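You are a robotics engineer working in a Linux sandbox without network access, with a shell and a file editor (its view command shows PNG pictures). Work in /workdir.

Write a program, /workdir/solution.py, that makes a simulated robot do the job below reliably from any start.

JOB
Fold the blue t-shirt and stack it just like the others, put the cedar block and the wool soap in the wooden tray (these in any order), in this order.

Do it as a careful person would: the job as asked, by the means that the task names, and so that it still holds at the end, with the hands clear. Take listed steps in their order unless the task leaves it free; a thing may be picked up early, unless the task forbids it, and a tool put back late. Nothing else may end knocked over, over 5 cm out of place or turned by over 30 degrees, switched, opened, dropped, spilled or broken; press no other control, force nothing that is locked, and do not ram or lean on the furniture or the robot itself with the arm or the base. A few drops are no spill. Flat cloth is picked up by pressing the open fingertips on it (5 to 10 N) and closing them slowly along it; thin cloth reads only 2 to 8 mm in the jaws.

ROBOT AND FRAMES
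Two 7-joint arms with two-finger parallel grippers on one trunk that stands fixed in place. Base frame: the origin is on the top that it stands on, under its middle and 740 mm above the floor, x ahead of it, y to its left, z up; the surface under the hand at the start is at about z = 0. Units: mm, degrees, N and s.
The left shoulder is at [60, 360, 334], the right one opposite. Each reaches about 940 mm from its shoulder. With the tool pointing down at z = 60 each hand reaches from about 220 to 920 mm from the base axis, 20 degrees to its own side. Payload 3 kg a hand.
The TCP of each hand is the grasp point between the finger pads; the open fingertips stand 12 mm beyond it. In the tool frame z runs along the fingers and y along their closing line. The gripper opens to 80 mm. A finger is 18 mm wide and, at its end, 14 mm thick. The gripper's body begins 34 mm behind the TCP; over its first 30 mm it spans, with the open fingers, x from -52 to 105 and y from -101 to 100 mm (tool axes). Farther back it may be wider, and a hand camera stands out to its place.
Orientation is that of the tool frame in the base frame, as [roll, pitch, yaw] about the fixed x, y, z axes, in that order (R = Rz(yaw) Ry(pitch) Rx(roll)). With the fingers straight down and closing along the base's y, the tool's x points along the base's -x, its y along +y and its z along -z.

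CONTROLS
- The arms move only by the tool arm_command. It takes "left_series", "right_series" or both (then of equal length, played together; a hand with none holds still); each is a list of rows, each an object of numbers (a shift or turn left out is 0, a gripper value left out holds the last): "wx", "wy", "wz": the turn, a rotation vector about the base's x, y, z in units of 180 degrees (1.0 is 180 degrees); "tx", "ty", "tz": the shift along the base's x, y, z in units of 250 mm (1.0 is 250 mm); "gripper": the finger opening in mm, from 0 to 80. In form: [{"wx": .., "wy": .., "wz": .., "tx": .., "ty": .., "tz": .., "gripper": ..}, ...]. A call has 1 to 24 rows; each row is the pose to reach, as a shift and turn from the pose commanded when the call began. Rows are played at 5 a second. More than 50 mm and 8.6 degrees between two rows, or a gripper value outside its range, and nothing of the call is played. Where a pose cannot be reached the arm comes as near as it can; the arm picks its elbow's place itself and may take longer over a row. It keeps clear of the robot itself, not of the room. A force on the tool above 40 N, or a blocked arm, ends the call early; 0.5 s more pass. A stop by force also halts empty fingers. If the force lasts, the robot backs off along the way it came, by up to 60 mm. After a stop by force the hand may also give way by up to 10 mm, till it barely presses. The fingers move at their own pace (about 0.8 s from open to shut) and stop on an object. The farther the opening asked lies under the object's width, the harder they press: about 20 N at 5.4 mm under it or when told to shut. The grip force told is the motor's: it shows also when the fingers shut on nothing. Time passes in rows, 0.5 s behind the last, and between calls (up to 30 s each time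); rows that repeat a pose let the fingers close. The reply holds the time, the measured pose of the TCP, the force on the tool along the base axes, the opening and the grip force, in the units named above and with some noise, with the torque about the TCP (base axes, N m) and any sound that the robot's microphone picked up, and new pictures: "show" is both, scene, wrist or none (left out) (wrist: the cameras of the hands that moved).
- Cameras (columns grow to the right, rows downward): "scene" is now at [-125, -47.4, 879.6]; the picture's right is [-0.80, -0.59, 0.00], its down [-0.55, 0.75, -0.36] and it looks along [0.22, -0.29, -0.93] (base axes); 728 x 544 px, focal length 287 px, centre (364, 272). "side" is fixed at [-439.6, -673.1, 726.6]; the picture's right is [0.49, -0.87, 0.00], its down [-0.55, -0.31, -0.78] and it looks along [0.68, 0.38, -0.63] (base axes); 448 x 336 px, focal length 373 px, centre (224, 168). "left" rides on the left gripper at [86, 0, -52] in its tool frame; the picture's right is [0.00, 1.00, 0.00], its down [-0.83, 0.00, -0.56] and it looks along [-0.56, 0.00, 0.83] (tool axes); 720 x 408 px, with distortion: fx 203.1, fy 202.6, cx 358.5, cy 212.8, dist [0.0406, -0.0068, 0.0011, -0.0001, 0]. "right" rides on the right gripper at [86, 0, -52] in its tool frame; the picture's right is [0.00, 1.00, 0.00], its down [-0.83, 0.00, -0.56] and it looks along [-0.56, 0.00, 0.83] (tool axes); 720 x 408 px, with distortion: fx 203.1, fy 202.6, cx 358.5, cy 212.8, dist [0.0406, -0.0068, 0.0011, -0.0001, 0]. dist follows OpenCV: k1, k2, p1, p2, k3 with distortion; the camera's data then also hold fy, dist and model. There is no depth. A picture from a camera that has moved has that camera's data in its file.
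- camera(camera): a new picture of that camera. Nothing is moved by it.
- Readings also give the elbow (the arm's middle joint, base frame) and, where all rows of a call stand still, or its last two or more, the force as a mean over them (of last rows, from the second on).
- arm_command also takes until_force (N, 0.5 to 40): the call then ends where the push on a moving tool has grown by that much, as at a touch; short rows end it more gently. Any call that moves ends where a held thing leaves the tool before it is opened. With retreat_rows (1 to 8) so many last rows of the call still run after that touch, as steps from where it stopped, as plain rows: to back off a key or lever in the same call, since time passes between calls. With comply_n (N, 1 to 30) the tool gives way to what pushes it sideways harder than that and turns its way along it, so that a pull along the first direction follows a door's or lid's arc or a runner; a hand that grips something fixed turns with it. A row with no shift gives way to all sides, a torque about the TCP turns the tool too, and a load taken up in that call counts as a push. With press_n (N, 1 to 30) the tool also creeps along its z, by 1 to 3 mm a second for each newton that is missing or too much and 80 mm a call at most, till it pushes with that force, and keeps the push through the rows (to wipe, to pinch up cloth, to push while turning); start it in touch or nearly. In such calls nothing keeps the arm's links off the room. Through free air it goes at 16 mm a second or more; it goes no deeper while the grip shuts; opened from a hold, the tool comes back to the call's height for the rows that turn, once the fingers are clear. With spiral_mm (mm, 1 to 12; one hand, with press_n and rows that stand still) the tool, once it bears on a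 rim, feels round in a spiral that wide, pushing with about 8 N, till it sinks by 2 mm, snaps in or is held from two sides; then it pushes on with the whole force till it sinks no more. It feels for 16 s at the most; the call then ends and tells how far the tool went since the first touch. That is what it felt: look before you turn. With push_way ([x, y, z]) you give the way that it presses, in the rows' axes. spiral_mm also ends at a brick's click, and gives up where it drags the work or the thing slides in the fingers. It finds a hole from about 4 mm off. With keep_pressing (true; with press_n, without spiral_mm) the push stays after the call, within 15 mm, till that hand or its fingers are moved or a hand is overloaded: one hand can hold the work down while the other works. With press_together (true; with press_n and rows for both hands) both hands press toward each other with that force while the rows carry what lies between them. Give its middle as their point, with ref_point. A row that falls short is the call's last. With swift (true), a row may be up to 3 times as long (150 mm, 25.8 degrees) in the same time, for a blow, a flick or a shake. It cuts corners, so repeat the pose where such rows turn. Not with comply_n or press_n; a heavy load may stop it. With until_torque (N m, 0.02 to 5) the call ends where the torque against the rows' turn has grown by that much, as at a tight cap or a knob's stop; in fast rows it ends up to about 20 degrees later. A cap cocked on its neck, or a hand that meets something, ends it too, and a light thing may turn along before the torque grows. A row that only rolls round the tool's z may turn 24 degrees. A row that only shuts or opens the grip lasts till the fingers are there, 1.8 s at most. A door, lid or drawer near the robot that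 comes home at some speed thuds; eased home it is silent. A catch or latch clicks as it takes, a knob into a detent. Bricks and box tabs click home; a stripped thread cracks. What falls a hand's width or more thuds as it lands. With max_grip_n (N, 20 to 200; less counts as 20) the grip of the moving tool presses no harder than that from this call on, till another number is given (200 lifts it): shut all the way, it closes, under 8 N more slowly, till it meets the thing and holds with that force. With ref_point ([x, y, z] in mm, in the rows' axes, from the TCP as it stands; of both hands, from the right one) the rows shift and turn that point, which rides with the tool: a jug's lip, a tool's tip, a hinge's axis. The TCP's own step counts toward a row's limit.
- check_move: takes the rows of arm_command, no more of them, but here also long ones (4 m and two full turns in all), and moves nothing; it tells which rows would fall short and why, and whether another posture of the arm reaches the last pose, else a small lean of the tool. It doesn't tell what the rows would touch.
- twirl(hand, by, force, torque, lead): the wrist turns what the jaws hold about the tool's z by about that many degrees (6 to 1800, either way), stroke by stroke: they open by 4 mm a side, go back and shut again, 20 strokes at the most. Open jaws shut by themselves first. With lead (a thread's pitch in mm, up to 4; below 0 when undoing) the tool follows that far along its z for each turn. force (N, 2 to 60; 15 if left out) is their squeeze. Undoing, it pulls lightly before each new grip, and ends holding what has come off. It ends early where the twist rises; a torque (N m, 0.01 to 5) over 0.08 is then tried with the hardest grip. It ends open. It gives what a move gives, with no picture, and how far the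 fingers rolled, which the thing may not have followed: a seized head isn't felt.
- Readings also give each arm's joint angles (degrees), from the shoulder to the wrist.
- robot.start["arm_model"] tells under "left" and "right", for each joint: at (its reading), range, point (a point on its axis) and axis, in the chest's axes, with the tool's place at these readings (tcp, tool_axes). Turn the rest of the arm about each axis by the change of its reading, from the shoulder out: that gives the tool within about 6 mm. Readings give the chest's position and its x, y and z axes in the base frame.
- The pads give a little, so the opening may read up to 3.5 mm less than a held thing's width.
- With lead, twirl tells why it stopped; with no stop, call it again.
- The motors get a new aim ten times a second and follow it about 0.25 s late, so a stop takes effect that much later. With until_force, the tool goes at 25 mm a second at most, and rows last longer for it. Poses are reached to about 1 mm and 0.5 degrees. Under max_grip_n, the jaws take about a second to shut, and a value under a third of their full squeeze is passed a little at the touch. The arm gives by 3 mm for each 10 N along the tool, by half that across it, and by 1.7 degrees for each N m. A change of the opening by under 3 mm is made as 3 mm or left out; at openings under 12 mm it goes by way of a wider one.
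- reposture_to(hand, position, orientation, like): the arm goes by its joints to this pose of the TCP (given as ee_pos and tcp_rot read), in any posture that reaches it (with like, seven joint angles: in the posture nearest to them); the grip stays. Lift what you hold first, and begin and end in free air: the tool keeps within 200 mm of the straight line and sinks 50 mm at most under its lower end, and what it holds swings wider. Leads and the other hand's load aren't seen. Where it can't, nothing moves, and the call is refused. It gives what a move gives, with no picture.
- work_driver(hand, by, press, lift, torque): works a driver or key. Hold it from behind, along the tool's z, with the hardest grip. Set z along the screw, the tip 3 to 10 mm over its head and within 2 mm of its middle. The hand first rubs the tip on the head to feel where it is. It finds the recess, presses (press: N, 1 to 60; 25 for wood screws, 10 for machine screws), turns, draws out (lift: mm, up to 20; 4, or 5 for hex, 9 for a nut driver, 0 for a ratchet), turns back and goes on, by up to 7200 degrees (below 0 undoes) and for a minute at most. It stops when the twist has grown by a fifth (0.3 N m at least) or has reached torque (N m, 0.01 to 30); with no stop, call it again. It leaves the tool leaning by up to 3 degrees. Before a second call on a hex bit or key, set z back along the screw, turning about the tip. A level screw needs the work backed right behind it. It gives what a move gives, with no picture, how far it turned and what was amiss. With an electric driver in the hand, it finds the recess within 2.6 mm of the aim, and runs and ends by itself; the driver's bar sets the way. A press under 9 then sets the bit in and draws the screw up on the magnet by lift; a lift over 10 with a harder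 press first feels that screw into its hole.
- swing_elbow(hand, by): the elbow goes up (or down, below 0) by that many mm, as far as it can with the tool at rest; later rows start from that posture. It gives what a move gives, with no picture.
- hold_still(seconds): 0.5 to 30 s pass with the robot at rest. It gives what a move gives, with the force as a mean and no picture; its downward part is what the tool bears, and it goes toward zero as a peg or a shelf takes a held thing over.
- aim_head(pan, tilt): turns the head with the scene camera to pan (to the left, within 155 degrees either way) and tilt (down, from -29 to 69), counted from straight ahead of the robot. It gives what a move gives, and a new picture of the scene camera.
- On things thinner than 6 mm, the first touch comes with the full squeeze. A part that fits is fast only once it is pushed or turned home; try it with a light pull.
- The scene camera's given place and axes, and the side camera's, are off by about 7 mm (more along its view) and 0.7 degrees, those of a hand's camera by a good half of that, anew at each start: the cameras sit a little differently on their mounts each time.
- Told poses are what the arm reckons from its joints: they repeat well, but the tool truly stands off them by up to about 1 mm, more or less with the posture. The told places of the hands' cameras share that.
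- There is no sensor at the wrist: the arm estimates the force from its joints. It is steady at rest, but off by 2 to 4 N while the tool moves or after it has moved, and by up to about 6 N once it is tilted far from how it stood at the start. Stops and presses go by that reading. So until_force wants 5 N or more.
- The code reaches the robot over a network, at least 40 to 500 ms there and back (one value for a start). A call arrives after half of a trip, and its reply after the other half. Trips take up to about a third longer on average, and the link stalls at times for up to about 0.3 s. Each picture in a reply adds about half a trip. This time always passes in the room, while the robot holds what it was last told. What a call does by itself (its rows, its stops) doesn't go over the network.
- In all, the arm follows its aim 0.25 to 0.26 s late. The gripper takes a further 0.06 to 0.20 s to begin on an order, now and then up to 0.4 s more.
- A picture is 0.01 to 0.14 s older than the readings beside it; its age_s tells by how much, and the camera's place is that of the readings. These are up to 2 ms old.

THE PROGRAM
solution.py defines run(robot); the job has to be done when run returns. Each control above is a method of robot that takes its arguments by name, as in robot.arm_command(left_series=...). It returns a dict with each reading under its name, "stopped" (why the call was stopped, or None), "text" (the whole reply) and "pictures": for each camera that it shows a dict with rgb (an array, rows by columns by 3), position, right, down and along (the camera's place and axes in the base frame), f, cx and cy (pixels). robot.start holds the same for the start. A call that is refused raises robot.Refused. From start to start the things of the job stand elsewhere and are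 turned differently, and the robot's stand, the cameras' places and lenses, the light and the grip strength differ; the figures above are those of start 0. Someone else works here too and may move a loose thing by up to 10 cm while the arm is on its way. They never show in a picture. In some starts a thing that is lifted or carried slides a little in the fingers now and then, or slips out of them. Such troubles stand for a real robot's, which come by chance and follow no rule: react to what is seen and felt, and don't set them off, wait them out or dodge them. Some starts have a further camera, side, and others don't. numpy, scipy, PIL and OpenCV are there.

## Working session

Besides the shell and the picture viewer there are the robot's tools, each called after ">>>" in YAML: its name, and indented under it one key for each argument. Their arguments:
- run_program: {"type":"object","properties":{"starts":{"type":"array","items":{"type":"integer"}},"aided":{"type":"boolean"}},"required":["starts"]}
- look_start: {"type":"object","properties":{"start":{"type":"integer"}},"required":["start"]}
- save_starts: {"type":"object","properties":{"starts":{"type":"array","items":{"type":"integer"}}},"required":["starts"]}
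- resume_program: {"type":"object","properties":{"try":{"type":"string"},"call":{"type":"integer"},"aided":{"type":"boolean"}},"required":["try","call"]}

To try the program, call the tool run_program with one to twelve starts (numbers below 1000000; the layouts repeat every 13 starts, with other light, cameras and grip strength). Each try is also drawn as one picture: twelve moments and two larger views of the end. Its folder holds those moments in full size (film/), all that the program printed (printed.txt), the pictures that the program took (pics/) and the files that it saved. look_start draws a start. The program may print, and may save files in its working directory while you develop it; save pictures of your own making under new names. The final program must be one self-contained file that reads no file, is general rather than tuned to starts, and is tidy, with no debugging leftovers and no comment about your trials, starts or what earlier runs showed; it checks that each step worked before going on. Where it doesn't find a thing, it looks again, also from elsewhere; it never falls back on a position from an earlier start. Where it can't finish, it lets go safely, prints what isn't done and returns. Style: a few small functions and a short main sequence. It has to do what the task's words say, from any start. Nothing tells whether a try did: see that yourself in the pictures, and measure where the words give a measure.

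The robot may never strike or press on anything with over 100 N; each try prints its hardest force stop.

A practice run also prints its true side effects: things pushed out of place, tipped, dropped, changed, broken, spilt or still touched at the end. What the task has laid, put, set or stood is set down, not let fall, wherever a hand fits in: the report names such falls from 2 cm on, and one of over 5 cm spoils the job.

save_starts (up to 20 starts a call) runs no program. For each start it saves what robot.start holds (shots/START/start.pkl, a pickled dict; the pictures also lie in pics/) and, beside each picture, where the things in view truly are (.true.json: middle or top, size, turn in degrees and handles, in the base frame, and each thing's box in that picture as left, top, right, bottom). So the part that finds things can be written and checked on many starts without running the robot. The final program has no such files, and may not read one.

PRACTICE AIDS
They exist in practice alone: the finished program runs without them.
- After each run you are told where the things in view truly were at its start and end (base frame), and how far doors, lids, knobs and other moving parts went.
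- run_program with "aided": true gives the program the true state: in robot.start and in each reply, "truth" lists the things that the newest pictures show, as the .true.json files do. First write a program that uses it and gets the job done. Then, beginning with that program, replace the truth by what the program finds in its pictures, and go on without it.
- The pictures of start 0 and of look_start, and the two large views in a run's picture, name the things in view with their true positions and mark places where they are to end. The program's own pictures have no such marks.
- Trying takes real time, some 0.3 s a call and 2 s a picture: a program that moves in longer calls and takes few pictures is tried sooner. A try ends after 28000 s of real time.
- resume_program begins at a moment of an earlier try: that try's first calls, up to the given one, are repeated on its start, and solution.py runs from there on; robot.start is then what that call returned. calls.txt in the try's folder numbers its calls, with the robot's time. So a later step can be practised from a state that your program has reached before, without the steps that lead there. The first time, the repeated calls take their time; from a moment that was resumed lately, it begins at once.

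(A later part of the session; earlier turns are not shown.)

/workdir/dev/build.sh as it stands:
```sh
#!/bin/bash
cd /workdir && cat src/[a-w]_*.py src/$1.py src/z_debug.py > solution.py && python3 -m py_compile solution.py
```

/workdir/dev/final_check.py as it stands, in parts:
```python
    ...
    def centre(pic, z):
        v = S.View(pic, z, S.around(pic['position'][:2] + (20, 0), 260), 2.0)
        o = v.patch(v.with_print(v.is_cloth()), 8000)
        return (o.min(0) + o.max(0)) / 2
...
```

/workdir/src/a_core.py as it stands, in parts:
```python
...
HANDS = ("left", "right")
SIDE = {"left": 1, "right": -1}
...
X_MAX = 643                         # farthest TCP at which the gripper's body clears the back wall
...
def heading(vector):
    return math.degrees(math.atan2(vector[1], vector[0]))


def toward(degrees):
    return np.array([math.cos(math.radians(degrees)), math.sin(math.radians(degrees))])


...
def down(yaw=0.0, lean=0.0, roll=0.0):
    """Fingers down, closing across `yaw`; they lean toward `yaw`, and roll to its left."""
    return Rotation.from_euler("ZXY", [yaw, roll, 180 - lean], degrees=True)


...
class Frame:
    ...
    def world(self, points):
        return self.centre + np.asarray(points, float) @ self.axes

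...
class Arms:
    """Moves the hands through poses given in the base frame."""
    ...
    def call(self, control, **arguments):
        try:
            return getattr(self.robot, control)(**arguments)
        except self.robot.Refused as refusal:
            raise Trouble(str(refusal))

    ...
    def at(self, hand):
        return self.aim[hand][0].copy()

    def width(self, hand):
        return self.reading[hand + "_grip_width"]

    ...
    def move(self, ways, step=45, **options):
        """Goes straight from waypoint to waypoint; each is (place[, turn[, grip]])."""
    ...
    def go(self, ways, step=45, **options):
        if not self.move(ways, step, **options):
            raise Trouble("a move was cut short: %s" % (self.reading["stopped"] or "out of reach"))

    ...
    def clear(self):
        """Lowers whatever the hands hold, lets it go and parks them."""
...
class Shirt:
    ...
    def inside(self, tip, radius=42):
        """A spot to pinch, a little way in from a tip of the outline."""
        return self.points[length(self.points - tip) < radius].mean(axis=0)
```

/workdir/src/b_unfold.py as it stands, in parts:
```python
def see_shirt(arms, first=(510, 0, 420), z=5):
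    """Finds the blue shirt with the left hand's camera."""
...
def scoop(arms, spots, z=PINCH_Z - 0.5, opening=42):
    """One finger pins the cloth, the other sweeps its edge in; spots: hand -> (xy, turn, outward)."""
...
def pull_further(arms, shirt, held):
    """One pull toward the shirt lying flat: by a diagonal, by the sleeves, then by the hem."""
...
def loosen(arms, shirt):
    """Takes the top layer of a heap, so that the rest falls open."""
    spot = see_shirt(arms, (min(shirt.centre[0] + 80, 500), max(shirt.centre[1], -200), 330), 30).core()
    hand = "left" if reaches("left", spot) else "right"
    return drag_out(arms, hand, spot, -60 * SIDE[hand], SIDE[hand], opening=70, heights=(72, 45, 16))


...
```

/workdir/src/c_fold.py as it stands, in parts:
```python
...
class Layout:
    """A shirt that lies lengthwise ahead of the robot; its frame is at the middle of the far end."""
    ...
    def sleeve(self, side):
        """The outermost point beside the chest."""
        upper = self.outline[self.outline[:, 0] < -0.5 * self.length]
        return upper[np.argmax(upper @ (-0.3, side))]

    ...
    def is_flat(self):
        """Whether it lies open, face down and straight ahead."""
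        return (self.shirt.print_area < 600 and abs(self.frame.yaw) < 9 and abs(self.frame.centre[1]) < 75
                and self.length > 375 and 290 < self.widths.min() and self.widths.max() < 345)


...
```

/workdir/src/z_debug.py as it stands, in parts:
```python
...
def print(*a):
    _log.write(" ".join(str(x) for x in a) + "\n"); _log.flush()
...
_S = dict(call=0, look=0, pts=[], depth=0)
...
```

```bash
cd /workdir; cat > src/y_exp.py <<'EOF'

TRACED = "pinch scoop spread"
LIMIT = 3000


def snap(arms):
    arms.call("camera", camera="left")
    arms.call("camera", camera="right")


def exp_let_go(arms, ways, sweep=30, opening=18):
    snap(arms)
    base = {h: arms.at(h) for h in ways}
    w = {h: arms.width(h) for h in ways}
    for far, up, gap in ((5, 0, 10), (18, 0, 38), (42, 0, 38), (42, 34, 38)):
        arms.move({h: [(base[h] + [*(way * far), up], None, w[h] + gap)] * 2 for h, way in ways.items()}, step=8)
        snap(arms)


def run(robot):
    global let_go
    arms = Arms(robot)
    shirt = see_shirt(arms)
    let_go = exp_let_go
    pull_further(arms, shirt, [np.array([620, k * 231]) for k in (1, -1)])
    Layout(see_shirt(arms))
EOF
dev/build.sh y_exp
```

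```text
(no output)
```

>>> resume_program:
  try: "040_start108"
  call: 58

```text
start 108: the program ran to its end; ended at 192 s after 30 calls; force stops 0; side effects: none; picture: runs/041_start108/film.png
truly, at the start (base frame, mm): blue tie-dyed t-shirt middle [172.0, -134.0, 32.0], its own corners (two of the hem, then the upper outer ends) [[251.0, -130.0, 1.0], [179.0, -139.0, 1.0], [123.0, -36.0, 1.0], [227.0, -211.0, 1.0]], the middle of its top edge [88.0, -112.0, 5.0], 21% lying open; cedar block middle [284.0, -443.0, 10.0], turned -92.0 degrees; market tray top [103.0, -666.0, 6.0], turned -91.0 degrees; wool soap middle [370.0, -482.0, 10.0], turned -69.0 degrees; folded teal t-shirt middle [99.0, -631.0, 37.0], turned -90.0 degrees; folded purple t-shirt middle [107.0, -630.0, 16.0], turned -91.0 degrees; wooden tray middle [103.0, -666.0, 11.0], turned -91.0 degrees
truly, at the end (base frame, mm): blue tie-dyed t-shirt middle [424.0, -10.0, 6.0], its own corners (two of the hem, then the upper outer ends) [[611.0, 153.0, 9.0], [626.0, -155.0, 26.0], [360.0, -210.0, 1.0], [336.0, 171.0, 1.0]], the middle of its top edge [222.0, -10.0, 2.0], 83% lying open; cedar block middle [284.0, -443.0, 10.0], turned -92.0 degrees; market tray top [103.0, -666.0, 6.0], turned -91.0 degrees; wool soap middle [370.0, -482.0, 10.0], turned -69.0 degrees; folded teal t-shirt middle [99.0, -631.0, 37.0], turned -90.0 degrees
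```

```bash
cd /workdir; cat runs/041_start108/log.txt | cut -c1-200; ls runs/041_start108/pics | grep png | tr '\n' ' '
cat > dev/snaps.py <<'EOF'
import sys, glob, cv2, numpy as np
d = sys.argv[1]
R = sorted(glob.glob(f'/workdir/runs/{d}/pics/*_right.png'))[1:]
rows = []
for p in R:
    n = int(p.split('/')[-1].split('_')[0])
    l = p.replace('%03d_right' % n, '%03d_left' % (n - 1))
    ims = [cv2.imread(q) for q in (l, p)]
    if ims[0] is None: continue
    rows.append(np.hstack([cv2.resize(np.clip(i[130:370, 200:520] * 1.5, 0, 255).astype(np.uint8), None, fx=1.5, fy=1.5) for i in ims]))
cv2.imwrite('/workdir/dev/snaps.png', np.vstack(rows))
EOF
python dev/snaps.py 041_start108
```

```text
    #1 143 reposture_to  l [510, 0, 420] w80.0 f[0, 0, 0] q[25,16,11,84,10,99,36]
LOOK 1 #2 []
    #3 147 reposture_to  l [430, 480, 300] w80.0 f[-1, 0, 1] q[-19,-26,1,150,1,56,-19]
> spread  ([337, -132],[334, 143]) 303 435 
> pinch  {left:((334,143),R),right:((337,-132),R)} 
    #4 151   l [334, 141, 49] w46.0 f[-1, 0, 1] q[24,11,10,163,-19,7,-37] r [337, -132, 49] w46.0 f[0, 1, 1] q[24,12,11,161,-15,8,-40]
    #5 152   l [334, 142, 15] w46.0 f[-1, 0, 5] q[32,19,0,160,-25,1,-32] r [338, -131, 15] w46.0 f[-1, 2, 4] q[32,20,2,159,-21,2,-36]
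    #6 158   l [334, 142, 15] w7.0 f[-1, 0, 5] q[32,19,0,160,-25,0,-32] r [338, -131, 15] w4.6 f[1, 2, 4] q[32,20,2,159,-21,2,-36]
    #7 161   l [400, 130, 484] w3.3 f[-1, 0, 0] q[15,-28,15,123,7,84,-62] r [400, -130, 485] w4.5 f[-1, 2, 0] q[16,-28,14,123,7,84,-62]
    #8 163   l [400, 150, 485] w3.3 f[-1, -2, 1] q[15,-30,13,125,6,84,-65] r [400, -151, 485] w4.5 f[1, 4, -1] q[16,-29,12,124,6,85,-64]
    #9 165   l [191, 151, 485] w3.3 f[0, -4, 1] q[23,-61,18,141,16,99,-55] r [190, -152, 486] w4.5 f[0, 4, 1] q[24,-61,18,141,16,99,-54]
    #10 170   l [601, 150, 21] w3.3 f[-1, -1, 4] q[7,37,13,118,-18,26,-56] r [600, -150, 22] w5.0 f[-1, 3, 2] q[8,37,12,118,-16,27,-58]
LOOK 2 #11 []
LOOK 3 #12 []
    #13 172   l [605, 151, 20] w13.3 f[-1, 0, 0] q[7,38,13,117,-18,27,-57] r [605, -152, 20] w15.1 f[-1, 1, 0] q[8,38,12,117,-16,27,-58]
LOOK 4 #14 []
LOOK 5 #15 []
    #16 174   l [618, 151, 20] w41.2 f[-2, 1, 0] q[7,39,13,114,-18,28,-57] r [618, -151, 20] w43.0 f[-1, 1, 0] q[8,39,12,114,-16,29,-59]
LOOK 6 #17 []
LOOK 7 #18 []
    #19 176   l [641, 151, 20] w41.2 f[-1, 0, 1] q[6,42,13,109,-18,31,-59] r [642, -152, 20] w43.0 f[-1, 1, 1] q[7,42,12,109,-16,31,-60]
LOOK 8 #20 []
LOOK 9 #21 []
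    #22 178   l [642, 151, 54] w41.2 f[-1, 1, 0] q[5,38,14,111,-16,34,-60] r [642, -152, 54] w43.0 f[0, 1, 0] q[6,37,14,110,-14,34,-61]
LOOK 10 #23 []
LOOK 11 #24 []
< spread ([620, 151],[620, -151])
    #25 181   l [642, 151, 160] w80.0 f[-1, 0, 0] q[2,26,18,112,-12,44,-63] r [642, -151, 160] w80.0 f[-1, 1, 0] q[4,26,17,111,-10,45,-63]
    #26 183 reposture_to  r [429, -480, 300] w80.0 f[0, 1, 0] q[-20,-26,2,150,1,56,-18]
    #27 186 reposture_to  l [430, 480, 300] w80.0 f[0, 0, 1] q[-20,-26,2,150,1,56,-19]
    #28 189 reposture_to  l [510, 0, 420] w80.0 f[-2, 0, -1] q[24,16,12,84,10,99,36]
LOOK 12 #29 []
    #30 192 reposture_to  l [429, 480, 300] w80.0 f[-1, 0, 0] q[-19,-26,1,150,1,56,-19]
  layout Frame<centre=[631, -14] yaw=-1.07 axes=[[1, 0], [0, 1]]> len 410 widths [308, 310, 312, 312, 314, 312] print 0.0 sleeves [-302, 189] [-263, -208]
081_left.png 092_left.png 094_right.png 096_left.png 097_right.png 099_left.png 100_right.png 102_left.png 103_right.png 105_left.png 106_right.png 113_left.png 
```

View /workdir/dev/snaps.png

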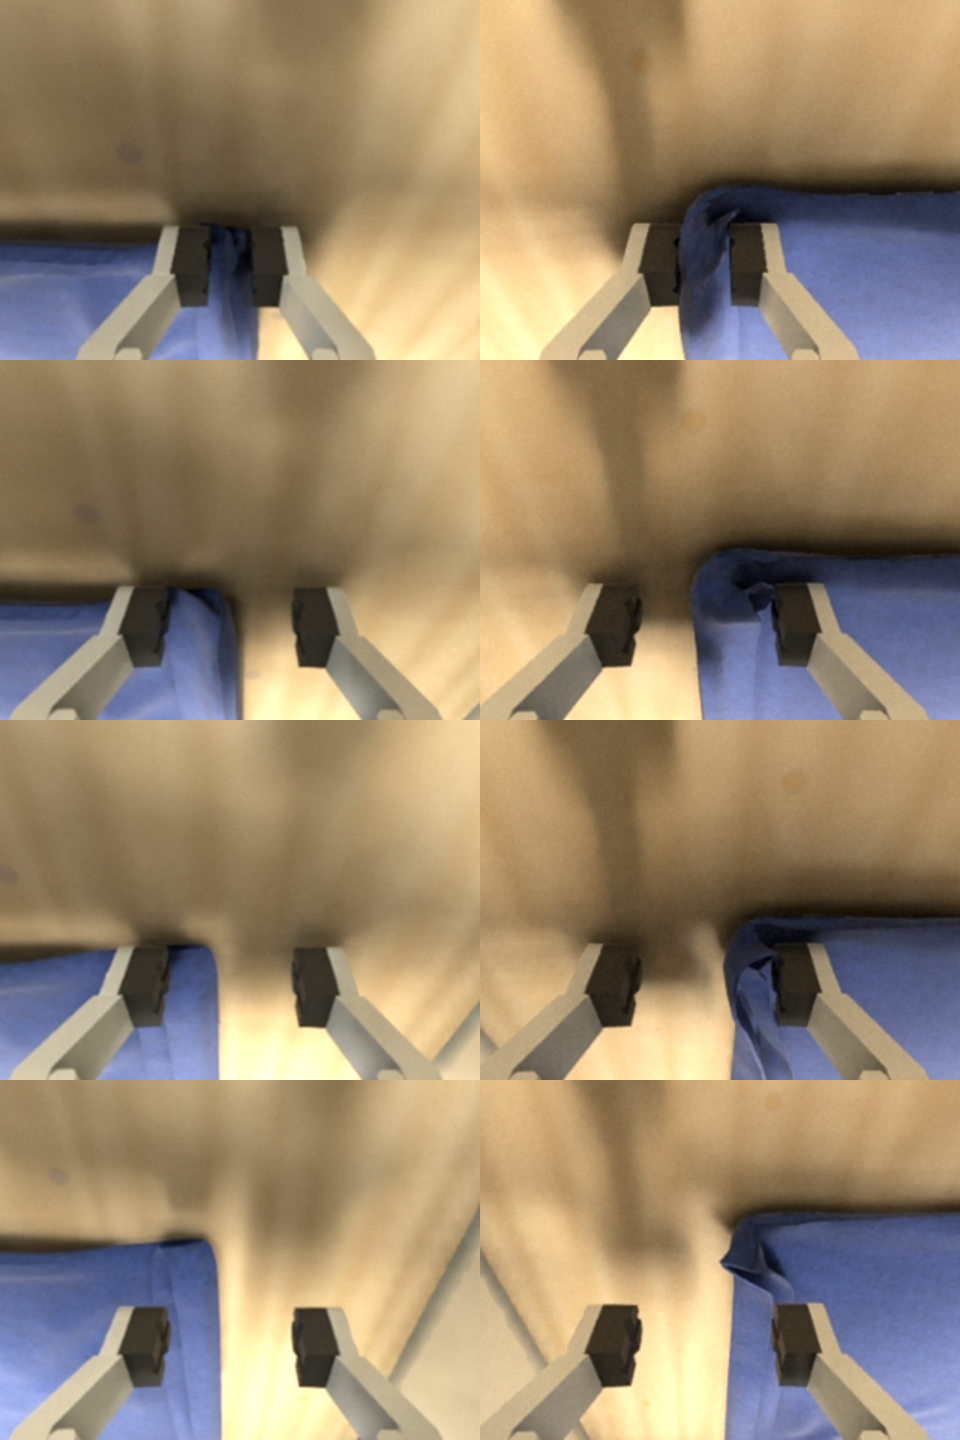

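```bash
cd /workdir; python - <<'EOF'
import glob,re
rows=[]
for f in sorted(glob.glob('runs/03[0-7]_start*/log.txt')):
    L=open(f).read().split('\n')
    for i,l in enumerate(L):
        if l.startswith('> spread') and l.strip().endswith('435'):
            seg=L[i:i+26]
            ws=[re.findall(r'w([\d.]+)',x) for x in seg if x.startswith('    #')]
            lay=[x for x in seg if 'layout' in x]
            if lay and len(ws)>6:
                m=re.search(r'centre=\[(\d+).*len (\d+)',lay[0])
                rows.append((int(m[2]),int(m[1]),int(m[1])-int(m[2]),ws[2],ws[6],f.split('/')[1]))
for r in sorted(rows): print(*r)
EOF
```

```text
381 648 267 ['7.0', '7.0'] ['7.0', '7.0'] 032_start75
386 630 244 ['4.4', '6.6'] ['4.4', '6.5'] 032_start70
392 616 224 ['4.0', '4.9'] ['4.0', '4.9'] 035_start80
392 638 246 ['5.0', '6.5'] ['5.0', '6.5'] 032_start75
396 618 222 ['4.8', '3.6'] ['4.8', '3.6'] 035_start80
399 632 233 ['4.7', '3.9'] ['4.7', '3.9'] 032_start70
401 626 225 ['3.8', '3.1'] ['3.8', '3.1'] 037_start96
401 632 231 ['3.8', '4.3'] ['3.8', '4.3'] 036_start93
403 626 223 ['5.9', '5.3'] ['4.0', '3.3'] 035_start82
404 628 224 ['7.5', '4.2'] ['4.0', '4.2'] 032_start75
408 620 212 ['3.8', '4.7'] ['3.8', '4.8'] 032_start73
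408 626 218 ['5.7', '5.7'] ['5.3', '3.5'] 035_start83
408 630 222 ['5.0', '3.2'] ['3.6', '3.6'] 035_start79
409 624 215 ['4.8', '4.8'] ['4.5', '4.8'] 032_start70
410 632 222 ['3.6', '3.2'] ['3.6', '3.2'] 035_start79
411 632 221 ['4.9', '4.6'] ['4.9', '4.6'] 035_start78
412 624 212 ['5.5', '6.7'] ['5.0', '5.5'] 032_start71
413 628 215 ['5.1', '3.6'] ['5.1', '3.8'] 032_start70
413 628 215 ['5.1', '4.4'] ['5.2', '4.4'] 032_start70
420 646 226 ['4.6', '8.0'] ['4.6', '4.0'] 036_start92
424 640 216 ['4.2', '6.5'] ['4.1', '6.4'] 032_start73
425 642 217 ['5.0', '3.2'] ['5.0', '3.2'] 036_start89
426 650 224 ['4.6', '4.2'] ['4.6', '4.2'] 032_start77
428 632 204 ['3.5', '3.5'] ['3.5', '3.5'] 035_start84
428 636 208 ['3.8', '3.4'] ['3.8', '3.6'] 036_start92
428 639 211 ['7.9', '3.3'] ['3.3', '3.3'] 035_start83
428 640 212 ['4.2', '3.9'] ['4.2', '3.9'] 037_start98
428 656 228 ['5.5', '4.5'] ['5.2', '4.5'] 032_start75
429 638 209 ['3.8', '4.6'] ['3.8', '4.6'] 035_start78
430 642 212 ['4.2', '3.4'] ['4.2', '3.4'] 032_start77
430 644 214 ['3.6', '3.6'] ['3.3', '3.6'] 032_start76
430 644 214 ['3.6', '6.2'] ['3.6', '3.9'] 037_start95
430 646 216 ['3.7', '4.2'] ['3.6', '4.3'] 032_start73
430 646 216 ['5.5', '4.6'] ['5.2', '4.6'] 035_start78
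430 648 218 ['3.9', '3.6'] ['3.6', '3.6'] 032_start76
431 632 201 ['3.2', '3.2'] ['3.2', '3.2'] 037_start94
432 630 198 ['3.5', '3.5'] ['3.5', '3.5'] 036_start91
432 653 221 ['4.1', '4.1'] ['4.1', '4.1'] 037_start97
433 652 219 ['4.3', '3.7'] ['4.3', '3.7'] 035_start85
435 638 203 ['5.1', '3.0'] ['5.1', '3.0'] 035_start81
435 642 207 ['4.2', '3.4'] ['4.2', '3.4'] 036_start88
435 644 209 ['4.0', '4.7'] ['4.0', '4.7'] 032_start72
435 648 213 ['6.5', '3.8'] ['4.2', '3.8'] 032_start75
435 652 217 ['3.8', '5.5'] ['3.8', '5.5'] 036_start90
436 632 196 ['3.9', '3.4'] ['3.8', '3.4'] 037_start100
436 653 217 ['4.1', '4.2'] ['4.1', '4.2'] 032_start71
437 640 203 ['3.2', '3.2'] ['3.2', '3.2'] 032_start74
438 644 206 ['3.7', '3.4'] ['3.7', '3.4'] 036_start87
439 634 195 ['3.2', '3.2'] ['3.2', '3.2'] 037_start101
441 628 187 ['3.6', '2.9'] ['3.6', '2.9'] 036_start86
444 644 200 ['3.9', '3.4'] ['3.9', '3.4'] 037_start99
```

```bash
cd /workdir; cat > src/y_exp.py <<'EOF'

TRACED = "pinch scoop spread drag_out"
LIMIT = 3000
V = dict(n=0)
_spread, _pinch, _let_go = spread, pinch, let_go


def wait_let_go(arms, ways, sweep=30, opening=18):
    steps = ((3, 0, 10),) * 3 + ((8, 0, opening - 4), (sweep, 0, opening - 4), (sweep, 34, opening - 4))
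    arms.move({hand: [(np.minimum(arms.at(hand) + [*(way * far), up], [X_MAX, np.inf, np.inf]), None,
                       min(arms.width(hand) + gap, 80)) for far, up, gap in steps]
               for hand, way in ways.items()}, step=20)


def wide_let_go(arms, ways):
    steps = ((4, 0, 10),) * 3 + ((11, 0, 24), (18, 0, 38), (18, 0, 38), (42, 0, 38), (42, 34, 38))
    arms.move({hand: [(arms.at(hand) + [*(way * far), up], None, arms.width(hand) + gap) for far, up, gap in steps]
               for hand, way in ways.items()}, step=20)


def spread(arms, spots, widest, drop):
    global pinch, let_go
    if drop != 435 or spots[0][0] > 480:
        return _spread(arms, spots, widest, drop)
    k = V["n"] % 4
    V["n"] += 1
    V["last"] = k
    right, left = sorted(spots, key=lambda spot: spot[1])
    out = -toward(heading(left - right) - 90)
    keep = pinch
    if k == 2:
        pinch = lambda arms, s: scoop(arms, {h: (xy - out * 6, turn, out) for h, (xy, turn) in s.items()})
    else:
        shift, opening = {0: (7, 36), 1: (13, 32), 3: (10, 34)}[k]
        pinch = lambda arms, s: keep(arms, {h: (xy + out * shift, turn) for h, (xy, turn) in s.items()}, opening)
    let_go = {2: wait_let_go, 3: wide_let_go}.get(k, _let_go)
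    print("HEMVAR", k)
    try:
        return _spread(arms, spots, widest, drop)
    finally:
        pinch, let_go = keep, _let_go


def draw_sleeves(arms, flat, k):
    def beside(hand, u, v):
        return flat.frame.world((u, v * SIDE[hand]))

    pad, target, z, row = ((14, 222, 24, 113), (22, 212, 22, 113), (14, 226, 20, 100))[k]
    tips = {hand: flat.sleeve(SIDE[hand]) for hand in HANDS}
    outward = {hand: flat.frame.axes[1] * SIDE[hand] for hand in HANDS}
    scoop(arms, {hand: (beside(hand, u + 8, max(abs(v) - pad, 150)), down(flat.frame.yaw), outward[hand])
                 for hand, (u, v) in tips.items()}, opening=36)
    arms.go({hand: [([*arms.at(hand)[:2], z],)] for hand in HANDS}, step=12)
    arms.move({hand: [([*beside(hand, row - flat.length, target), z],)] for hand in HANDS}, step=12, until_force=7)
    arms.move({hand: [([*arms.at(hand)[:2], 17],)] for hand in HANDS}, step=12)
    wait_let_go(arms, outward, sweep=20)


def run(robot):
    arms = Arms(robot)
    seed = int(abs(robot.start["pictures"]["scene"]["rgb"].astype(int).sum()))
    V["n"], s = seed % 4, seed % 3
    shirt, held = see_shirt(arms, (380, -40, 420)), []
    while arms.reading["time"] < 500:
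        V["last"] = None
        try:
            held = pull_further(arms, shirt, held) if held else loosen(arms, shirt)
        except Trouble:
            arms.clear()
            held = []
        shirt = see_shirt(arms)
        flat = Layout(shirt)
        if V["last"] is not None:
            print("RESULT hem", V["last"], "look", _S["look"], "L %.0f x %.0f flat %s" % (flat.length, flat.frame.centre[0], flat.is_flat()))
        if len(held) == 2 and flat.is_flat() and arms.reading["time"] < 490:
            try:
                s += 1
                draw_sleeves(arms, flat, s % 3)
                shirt = see_shirt(arms)
                new = Layout(shirt)
                print("RESULT sleeve", s % 3, "look", _S["look"], "dL %.0f dyaw %.1f" % (new.length - flat.length, new.frame.yaw - flat.frame.yaw),
                      "before %.0f %.0f after %.0f %.0f" % (flat.sleeve(1)[1], flat.sleeve(-1)[1], new.sleeve(1)[1], new.sleeve(-1)[1]))
                if arms.reading["time"] > 470:
                    break
                held = spread(arms, [shirt.inside(new.frame.world(new.sleeve(side))) for side in (1, -1)], 462, 330)
            except Trouble:
                arms.clear()
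                held = []
            shirt = see_shirt(arms)
EOF
dev/build.sh y_exp; sed -n 285,305p runs/040_start102/calls.txt; grep -n camera runs/040_start102/calls.txt | sed -n 22,27p
```

```text
285 701.5 s arm_command
286 705.1 s arm_command
287 706.0 s arm_command
288 707.9 s arm_command
289 710.0 s arm_command
290 712.8 s reposture_to
291 713.7 s arm_command
292 715.6 s arm_command
293 717.7 s arm_command
294 720.2 s reposture_to
295 723.2 s reposture_to
296 723.4 s camera
297 726.5 s reposture_to
298 729.1 s reposture_to
299 731.4 s reposture_to
300 734.3 s arm_command
301 736.8 s arm_command
302 738.7 s arm_command
303 740.2 s arm_command
304 746.9 s arm_command
305 749.0 s arm_command
247:247 624.5 s camera
262:262 653.8 s camera
279:279 687.9 s camera
296:296 723.4 s camera
310:310 762.2 s camera
313:313 768.5 s camera
```

>>> run_program:
  starts: [102,103,104,105,106,107,108,109,110,111,96,93]

```text
start 102: the program ran to its end; ended at 533 s after 231 calls; force stops 1, the hardest at 40 N; side effects: none; picture: runs/042_start102/film.png
truly, at the start (base frame, mm): blue tie-dyed t-shirt middle [172.0, -134.0, 32.0], its own corners (two of the hem, then the upper outer ends) [[251.0, -129.0, 1.0], [179.0, -139.0, 1.0], [123.0, -36.0, 1.0], [227.0, -211.0, 1.0]], the middle of its top edge [88.0, -112.0, 5.0], 21% lying open; cedar block middle [296.0, -445.0, 10.0], turned -100.0 degrees; market tray top [120.0, -632.0, 6.0], turned -88.0 degrees; wool soap middle [378.0, -445.0, 10.0], turned -94.0 degrees; folded teal t-shirt middle [115.0, -596.0, 37.0], turned -87.0 degrees; folded purple t-shirt middle [125.0, -593.0, 16.0], turned -88.0 degrees; wooden tray middle [120.0, -632.0, 11.0], turned -88.0 degrees
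truly, at the end (base frame, mm): blue tie-dyed t-shirt middle [508.0, -3.0, 6.0], its own corners (two of the hem, then the upper outer ends) [[308.0, 164.0, 6.0], [315.0, -139.0, 2.0], [622.0, -251.0, 17.0], [620.0, 234.0, 11.0]], the middle of its top edge [525.0, -10.0, 6.0], 74% lying open; cedar block middle [296.0, -445.0, 10.0], turned -100.0 degrees; market tray top [120.0, -632.0, 6.0], turned -88.0 degrees; wool soap middle [378.0, -445.0, 10.0], turned -94.0 degrees; folded teal t-shirt middle [115.0, -596.0, 37.0], turned -87.0 degrees; folded purple t-shirt middle [125.0, -593.0, 16.0], turned -88.0 degrees

start 103: the program ran to its end; ended at 501 s after 233 calls; force stops 2, the hardest at 40 N; side effects: none; picture: runs/042_start103/film.png
truly, at the start (base frame, mm): blue tie-dyed t-shirt middle [172.0, -134.0, 32.0], its own corners (two of the hem, then the upper outer ends) [[251.0, -129.0, 1.0], [179.0, -139.0, 1.0], [123.0, -36.0, 1.0], [227.0, -211.0, 1.0]], the middle of its top edge [88.0, -112.0, 5.0], 21% lying open; cedar block middle [301.0, -441.0, 10.0], turned -60.0 degrees; market tray top [128.0, -665.0, 6.0], turned -89.0 degrees; wool soap middle [382.0, -444.0, 10.0], turned -102.0 degrees
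truly, at the end (base frame, mm): blue tie-dyed t-shirt middle [421.0, 128.0, 20.0], its own corners (two of the hem, then the upper outer ends) [[427.0, 117.0, 11.0], [414.0, 131.0, 14.0], [475.0, 60.0, 1.0], [362.0, 120.0, 8.0]], the middle of its top edge [426.0, 76.0, 29.0], 33% lying open; cedar block middle [301.0, -441.0, 10.0], turned -60.0 degrees; market tray top [128.0, -665.0, 6.0], turned -89.0 degrees; wool soap middle [382.0, -444.0, 10.0], turned -102.0 degrees; folded teal t-shirt middle [124.0, -630.0, 37.0], turned -89.0 degrees; folded purple t-shirt middle [132.0, -628.0, 16.0], turned -90.0 degrees

start 104: the program ran to its end; ended at 519 s after 226 calls; force stops 1, the hardest at 40 N; side effects: none; picture: runs/042_start104/film.png
truly, at the start (base frame, mm): blue tie-dyed t-shirt middle [172.0, -134.0, 32.0], its own corners (two of the hem, then the upper outer ends) [[251.0, -129.0, 1.0], [179.0, -139.0, 1.0], [123.0, -36.0, 1.0], [227.0, -211.0, 1.0]], the middle of its top edge [88.0, -112.0, 5.0], 21% lying open; cedar block middle [314.0, -477.0, 10.0], turned -116.0 degrees; wool soap middle [376.0, -483.0, 10.0], turned -79.0 degrees; folded teal t-shirt middle [108.0, -586.0, 37.0], turned -85.0 degrees; folded purple t-shirt middle [117.0, -581.0, 16.0], turned -87.0 degrees
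truly, at the end (base frame, mm): blue tie-dyed t-shirt middle [421.0, -7.0, 4.0], its own corners (two of the hem, then the upper outer ends) [[610.0, 177.0, 10.0], [614.0, -140.0, 19.0], [349.0, -245.0, 1.0], [299.0, 206.0, 1.0]], the middle of its top edge [223.0, -29.0, 3.0], 92% lying open; cedar block middle [314.0, -477.0, 10.0], turned -116.0 degrees; market tray top [114.0, -621.0, 6.0], turned -86.0 degrees; wool soap middle [376.0, -483.0, 10.0], turned -79.0 degrees; folded teal t-shirt middle [108.0, -586.0, 37.0], turned -85.0 degrees; folded purple t-shirt middle [117.0, -581.0, 16.0], turned -87.0 degrees
truly, parts that move: brown mailer front wall turns from 90 (shut) to 0 (open) degrees: 0 at the start, 0 to 0 on the way, 0 at the end

start 105: the program ran to its end; ended at 503 s after 222 calls; force stops 0; side effects: none; picture: runs/042_start105/film.png
truly, at the start (base frame, mm): blue tie-dyed t-shirt middle [172.0, -134.0, 32.0], its own corners (two of the hem, then the upper outer ends) [[251.0, -129.0, 1.0], [179.0, -139.0, 1.0], [123.0, -36.0, 1.0], [227.0, -211.0, 1.0]], the middle of its top edge [88.0, -112.0, 5.0], 21% lying open; cedar block middle [299.0, -473.0, 10.0], turned -111.0 degrees; market tray top [120.0, -618.0, 6.0], turned -90.0 degrees; wool soap middle [399.0, -484.0, 10.0], turned -97.0 degrees; folded teal t-shirt middle [116.0, -582.0, 37.0], turned -89.0 degrees; folded purple t-shirt middle [124.0, -580.0, 16.0], turned -90.0 degrees; wooden tray middle [120.0, -618.0, 11.0], turned -90.0 degrees
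truly, at the end (base frame, mm): blue tie-dyed t-shirt middle [415.0, 7.0, 4.0], its own corners (two of the hem, then the upper outer ends) [[645.0, 142.0, 17.0], [618.0, -160.0, 18.0], [295.0, -225.0, 1.0], [311.0, 225.0, 28.0]], the middle of its top edge [218.0, 25.0, 3.0], 96% lying open; cedar block middle [299.0, -473.0, 10.0], turned -111.0 degrees; market tray top [120.0, -618.0, 6.0], turned -90.0 degrees; wool soap middle [399.0, -484.0, 10.0], turned -97.0 degrees; folded teal t-shirt middle [116.0, -582.0, 37.0], turned -89.0 degrees; folded purple t-shirt middle [124.0, -580.0, 16.0], turned -90.0 degrees

start 106: the program ran to its end; ended at 476 s after 189 calls; force stops 0; side effects: none; picture: runs/042_start106/film.png
truly, at the start (base frame, mm): blue tie-dyed t-shirt middle [172.0, -134.0, 32.0], its own corners (two of the hem, then the upper outer ends) [[251.0, -129.0, 1.0], [179.0, -139.0, 1.0], [123.0, -36.0, 1.0], [227.0, -211.0, 1.0]], the middle of its top edge [88.0, -112.0, 5.0], 21% lying open; cedar block middle [311.0, -460.0, 10.0], turned -95.0 degrees; wool soap middle [369.0, -469.0, 10.0], turned -97.0 degrees; folded teal t-shirt middle [114.0, -611.0, 37.0], turned -95.0 degrees; folded purple t-shirt middle [122.0, -614.0, 16.0], turned -96.0 degrees; wooden tray middle [115.0, -647.0, 11.0], turned -95.0 degrees
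truly, at the end (base frame, mm): blue tie-dyed t-shirt middle [410.0, 1.0, 4.0], its own corners (two of the hem, then the upper outer ends) [[629.0, 153.0, 18.0], [622.0, -142.0, 14.0], [297.0, -225.0, 1.0], [304.0, 220.0, 1.0]], the middle of its top edge [211.0, -2.0, 4.0], 93% lying open; cedar block middle [311.0, -460.0, 10.0], turned -95.0 degrees; wool soap middle [369.0, -469.0, 10.0], turned -97.0 degrees; folded teal t-shirt middle [114.0, -611.0, 37.0], turned -95.0 degrees; folded purple t-shirt middle [122.0, -614.0, 16.0], turned -96.0 degrees

start 107: the program ran to its end; ended at 513 s after 207 calls; force stops 0; side effects: none; picture: runs/042_start107/film.png
truly, at the start (base frame, mm): blue tie-dyed t-shirt middle [172.0, -134.0, 32.0], its own corners (two of the hem, then the upper outer ends) [[251.0, -129.0, 1.0], [179.0, -139.0, 1.0], [123.0, -36.0, 1.0], [227.0, -211.0, 1.0]], the middle of its top edge [88.0, -112.0, 5.0], 21% lying open; cedar block middle [285.0, -465.0, 10.0], turned -95.0 degrees; market tray top [107.0, -652.0, 6.0], turned -90.0 degrees; wool soap middle [362.0, -466.0, 10.0], turned -104.0 degrees
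truly, at the end (base frame, mm): blue tie-dyed t-shirt middle [399.0, -1.0, 5.0], its own corners (two of the hem, then the upper outer ends) [[623.0, 164.0, 12.0], [622.0, -139.0, 12.0], [288.0, -216.0, 4.0], [274.0, 208.0, 5.0]], the middle of its top edge [195.0, -7.0, 2.0], 93% lying open; cedar block middle [285.0, -465.0, 10.0], turned -95.0 degrees; market tray top [107.0, -652.0, 6.0], turned -90.0 degrees; wool soap middle [362.0, -466.0, 10.0], turned -104.0 degrees; folded teal t-shirt middle [103.0, -616.0, 37.0], turned -89.0 degrees; folded purple t-shirt middle [111.0, -614.0, 16.0], turned -90.0 degrees

start 108: the program ran to its end; ended at 511 s after 208 calls; force stops 0; side effects: none; picture: runs/042_start108/film.png
truly, at the start (base frame, mm): blue tie-dyed t-shirt middle [172.0, -134.0, 32.0], its own corners (two of the hem, then the upper outer ends) [[251.0, -130.0, 1.0], [179.0, -139.0, 1.0], [123.0, -36.0, 1.0], [227.0, -211.0, 1.0]], the middle of its top edge [88.0, -112.0, 5.0], 21% lying open; cedar block middle [284.0, -443.0, 10.0], turned -92.0 degrees; market tray top [103.0, -666.0, 6.0], turned -91.0 degrees; wool soap middle [370.0, -482.0, 10.0], turned -69.0 degrees; folded teal t-shirt middle [99.0, -631.0, 37.0], turned -90.0 degrees; folded purple t-shirt middle [107.0, -630.0, 16.0], turned -91.0 degrees; wooden tray middle [103.0, -666.0, 11.0], turned -91.0 degrees
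truly, at the end (base frame, mm): blue tie-dyed t-shirt middle [418.0, -10.0, 5.0], its own corners (two of the hem, then the upper outer ends) [[632.0, 147.0, 17.0], [637.0, -161.0, 18.0], [334.0, -196.0, 9.0], [307.0, 199.0, 1.0]], the middle of its top edge [213.0, -21.0, 2.0], 91% lying open; cedar block middle [284.0, -443.0, 10.0], turned -92.0 degrees; market tray top [103.0, -666.0, 6.0], turned -91.0 degrees; wool soap middle [370.0, -482.0, 10.0], turned -69.0 degrees; folded teal t-shirt middle [99.0, -631.0, 37.0], turned -90.0 degrees

start 109: the program ran to its end; ended at 493 s after 221 calls; force stops 0; side effects: none; picture: runs/042_start109/film.png
truly, at the start (base frame, mm): blue tie-dyed t-shirt middle [172.0, -134.0, 32.0], its own corners (two of the hem, then the upper outer ends) [[251.0, -129.0, 1.0], [179.0, -139.0, 1.0], [123.0, -36.0, 1.0], [227.0, -211.0, 1.0]], the middle of its top edge [88.0, -112.0, 5.0], 21% lying open; cedar block middle [296.0, -481.0, 10.0], turned -96.0 degrees; market tray top [106.0, -631.0, 6.0], turned -89.0 degrees; wool soap middle [400.0, -459.0, 10.0], turned -89.0 degrees; folded teal t-shirt middle [102.0, -595.0, 37.0], turned -89.0 degrees; folded purple t-shirt middle [110.0, -593.0, 16.0], turned -90.0 degrees
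truly, at the end (base frame, mm): blue tie-dyed t-shirt middle [413.0, 2.0, 4.0], its own corners (two of the hem, then the upper outer ends) [[623.0, 175.0, 17.0], [632.0, -128.0, 17.0], [319.0, -239.0, 1.0], [281.0, 219.0, 1.0]], the middle of its top edge [212.0, -9.0, 3.0], 94% lying open; cedar block middle [296.0, -481.0, 10.0], turned -96.0 degrees; market tray top [106.0, -631.0, 6.0], turned -89.0 degrees; wool soap middle [400.0, -459.0, 10.0], turned -89.0 degrees; folded teal t-shirt middle [102.0, -595.0, 37.0], turned -89.0 degrees; folded purple t-shirt middle [110.0, -593.0, 16.0], turned -90.0 degrees

start 110: the program ran to its end; ended at 534 s after 221 calls; force stops 0; side effects: none; picture: runs/042_start110/film.png
truly, at the start (base frame, mm): blue tie-dyed t-shirt middle [172.0, -134.0, 32.0], its own corners (two of the hem, then the upper outer ends) [[251.0, -129.0, 1.0], [179.0, -139.0, 1.0], [123.0, -36.0, 1.0], [227.0, -211.0, 1.0]], the middle of its top edge [88.0, -112.0, 5.0], 21% lying open; cedar block middle [302.0, -465.0, 10.0], turned -86.0 degrees; market tray top [117.0, -648.0, 6.0], turned -90.0 degrees; wool soap middle [366.0, -440.0, 10.0], turned -105.0 degrees; folded teal t-shirt middle [113.0, -612.0, 37.0], turned -89.0 degrees; folded purple t-shirt middle [121.0, -611.0, 16.0], turned -90.0 degrees; wooden tray middle [117.0, -648.0, 11.0], turned -90.0 degrees
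truly, at the end (base frame, mm): blue tie-dyed t-shirt middle [417.0, 4.0, 6.0], its own corners (two of the hem, then the upper outer ends) [[633.0, 174.0, 8.0], [641.0, -116.0, 2.0], [351.0, -153.0, 1.0], [309.0, 191.0, 1.0]], the middle of its top edge [214.0, -12.0, 4.0], 87% lying open; cedar block middle [302.0, -465.0, 10.0], turned -86.0 degrees; market tray top [117.0, -648.0, 6.0], turned -90.0 degrees; wool soap middle [366.0, -440.0, 10.0], turned -105.0 degrees; folded teal t-shirt middle [113.0, -612.0, 37.0], turned -89.0 degrees; folded purple t-shirt middle [121.0, -611.0, 16.0], turned -90.0 degrees

start 111: the program ran to its end; ended at 487 s after 226 calls; force stops 0; side effects: none; picture: runs/042_start111/film.png
truly, at the start (base frame, mm): blue tie-dyed t-shirt middle [172.0, -134.0, 32.0], its own corners (two of the hem, then the upper outer ends) [[251.0, -129.0, 1.0], [179.0, -139.0, 1.0], [123.0, -36.0, 1.0], [227.0, -211.0, 1.0]], the middle of its top edge [88.0, -112.0, 5.0], 21% lying open; cedar block middle [311.0, -452.0, 10.0], turned -83.0 degrees; wool soap middle [376.0, -474.0, 10.0], turned -95.0 degrees; folded teal t-shirt middle [114.0, -611.0, 37.0], turned -88.0 degrees; folded purple t-shirt middle [124.0, -608.0, 16.0], turned -89.0 degrees; wooden tray middle [119.0, -647.0, 11.0], turned -88.0 degrees
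truly, at the end (base frame, mm): blue tie-dyed t-shirt middle [404.0, -2.0, 4.0], its own corners (two of the hem, then the upper outer ends) [[630.0, 159.0, 8.0], [626.0, -150.0, 9.0], [298.0, -236.0, 4.0], [292.0, 239.0, 3.0]], the middle of its top edge [210.0, -6.0, 9.0], 99% lying open; cedar block middle [311.0, -452.0, 10.0], turned -83.0 degrees; wool soap middle [376.0, -474.0, 10.0], turned -95.0 degrees; folded teal t-shirt middle [114.0, -611.0, 37.0], turned -88.0 degrees; folded purple t-shirt middle [124.0, -608.0, 16.0], turned -89.0 degrees

start 96: the program ran to its end; ended at 501 s after 194 calls; force stops 0; side effects: none; picture: runs/042_start96/film.png
truly, at the start (base frame, mm): blue tie-dyed t-shirt middle [172.0, -134.0, 32.0], its own corners (two of the hem, then the upper outer ends) [[251.0, -129.0, 1.0], [179.0, -139.0, 1.0], [123.0, -36.0, 1.0], [227.0, -211.0, 1.0]], the middle of its top edge [88.0, -112.0, 5.0], 21% lying open; cedar block middle [296.0, -481.0, 10.0], turned -96.0 degrees; market tray top [106.0, -631.0, 6.0], turned -89.0 degrees; wool soap middle [400.0, -459.0, 10.0], turned -89.0 degrees; folded teal t-shirt middle [102.0, -595.0, 37.0], turned -89.0 degrees; folded purple t-shirt middle [110.0, -593.0, 16.0], turned -90.0 degrees
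truly, at the end (base frame, mm): blue tie-dyed t-shirt middle [524.0, -37.0, 6.0], its own corners (two of the hem, then the upper outer ends) [[320.0, 130.0, 8.0], [333.0, -178.0, 8.0], [634.0, -276.0, 13.0], [602.0, 204.0, 9.0]], the middle of its top edge [530.0, -48.0, 7.0], 70% lying open; cedar block middle [296.0, -481.0, 10.0], turned -96.0 degrees; market tray top [106.0, -631.0, 6.0], turned -89.0 degrees; wool soap middle [400.0, -459.0, 10.0], turned -89.0 degrees; folded teal t-shirt middle [102.0, -595.0, 37.0], turned -89.0 degrees; folded purple t-shirt middle [110.0, -593.0, 16.0], turned -90.0 degrees

start 93: the program ran to its end; ended at 502 s after 225 calls; force stops 1, the hardest at 40 N; side effects: none; picture: runs/042_start93/film.png
truly, at the start (base frame, mm): blue tie-dyed t-shirt middle [172.0, -134.0, 32.0], its own corners (two of the hem, then the upper outer ends) [[251.0, -129.0, 1.0], [179.0, -139.0, 1.0], [123.0, -36.0, 1.0], [227.0, -211.0, 1.0]], the middle of its top edge [88.0, -112.0, 5.0], 21% lying open; cedar block middle [311.0, -460.0, 10.0], turned -95.0 degrees; wool soap middle [369.0, -469.0, 10.0], turned -97.0 degrees
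truly, at the end (base frame, mm): blue tie-dyed t-shirt middle [412.0, -7.0, 4.0], its own corners (two of the hem, then the upper outer ends) [[629.0, 154.0, 18.0], [630.0, -153.0, 16.0], [299.0, -240.0, 3.0], [298.0, 228.0, 4.0]], the middle of its top edge [211.0, -14.0, 4.0], 98% lying open; cedar block middle [311.0, -460.0, 10.0], turned -95.0 degrees; wool soap middle [369.0, -469.0, 10.0], turned -97.0 degrees; folded teal t-shirt middle [114.0, -611.0, 37.0], turned -95.0 degrees; folded purple t-shirt middle [122.0, -614.0, 16.0], turned -96.0 degrees
```

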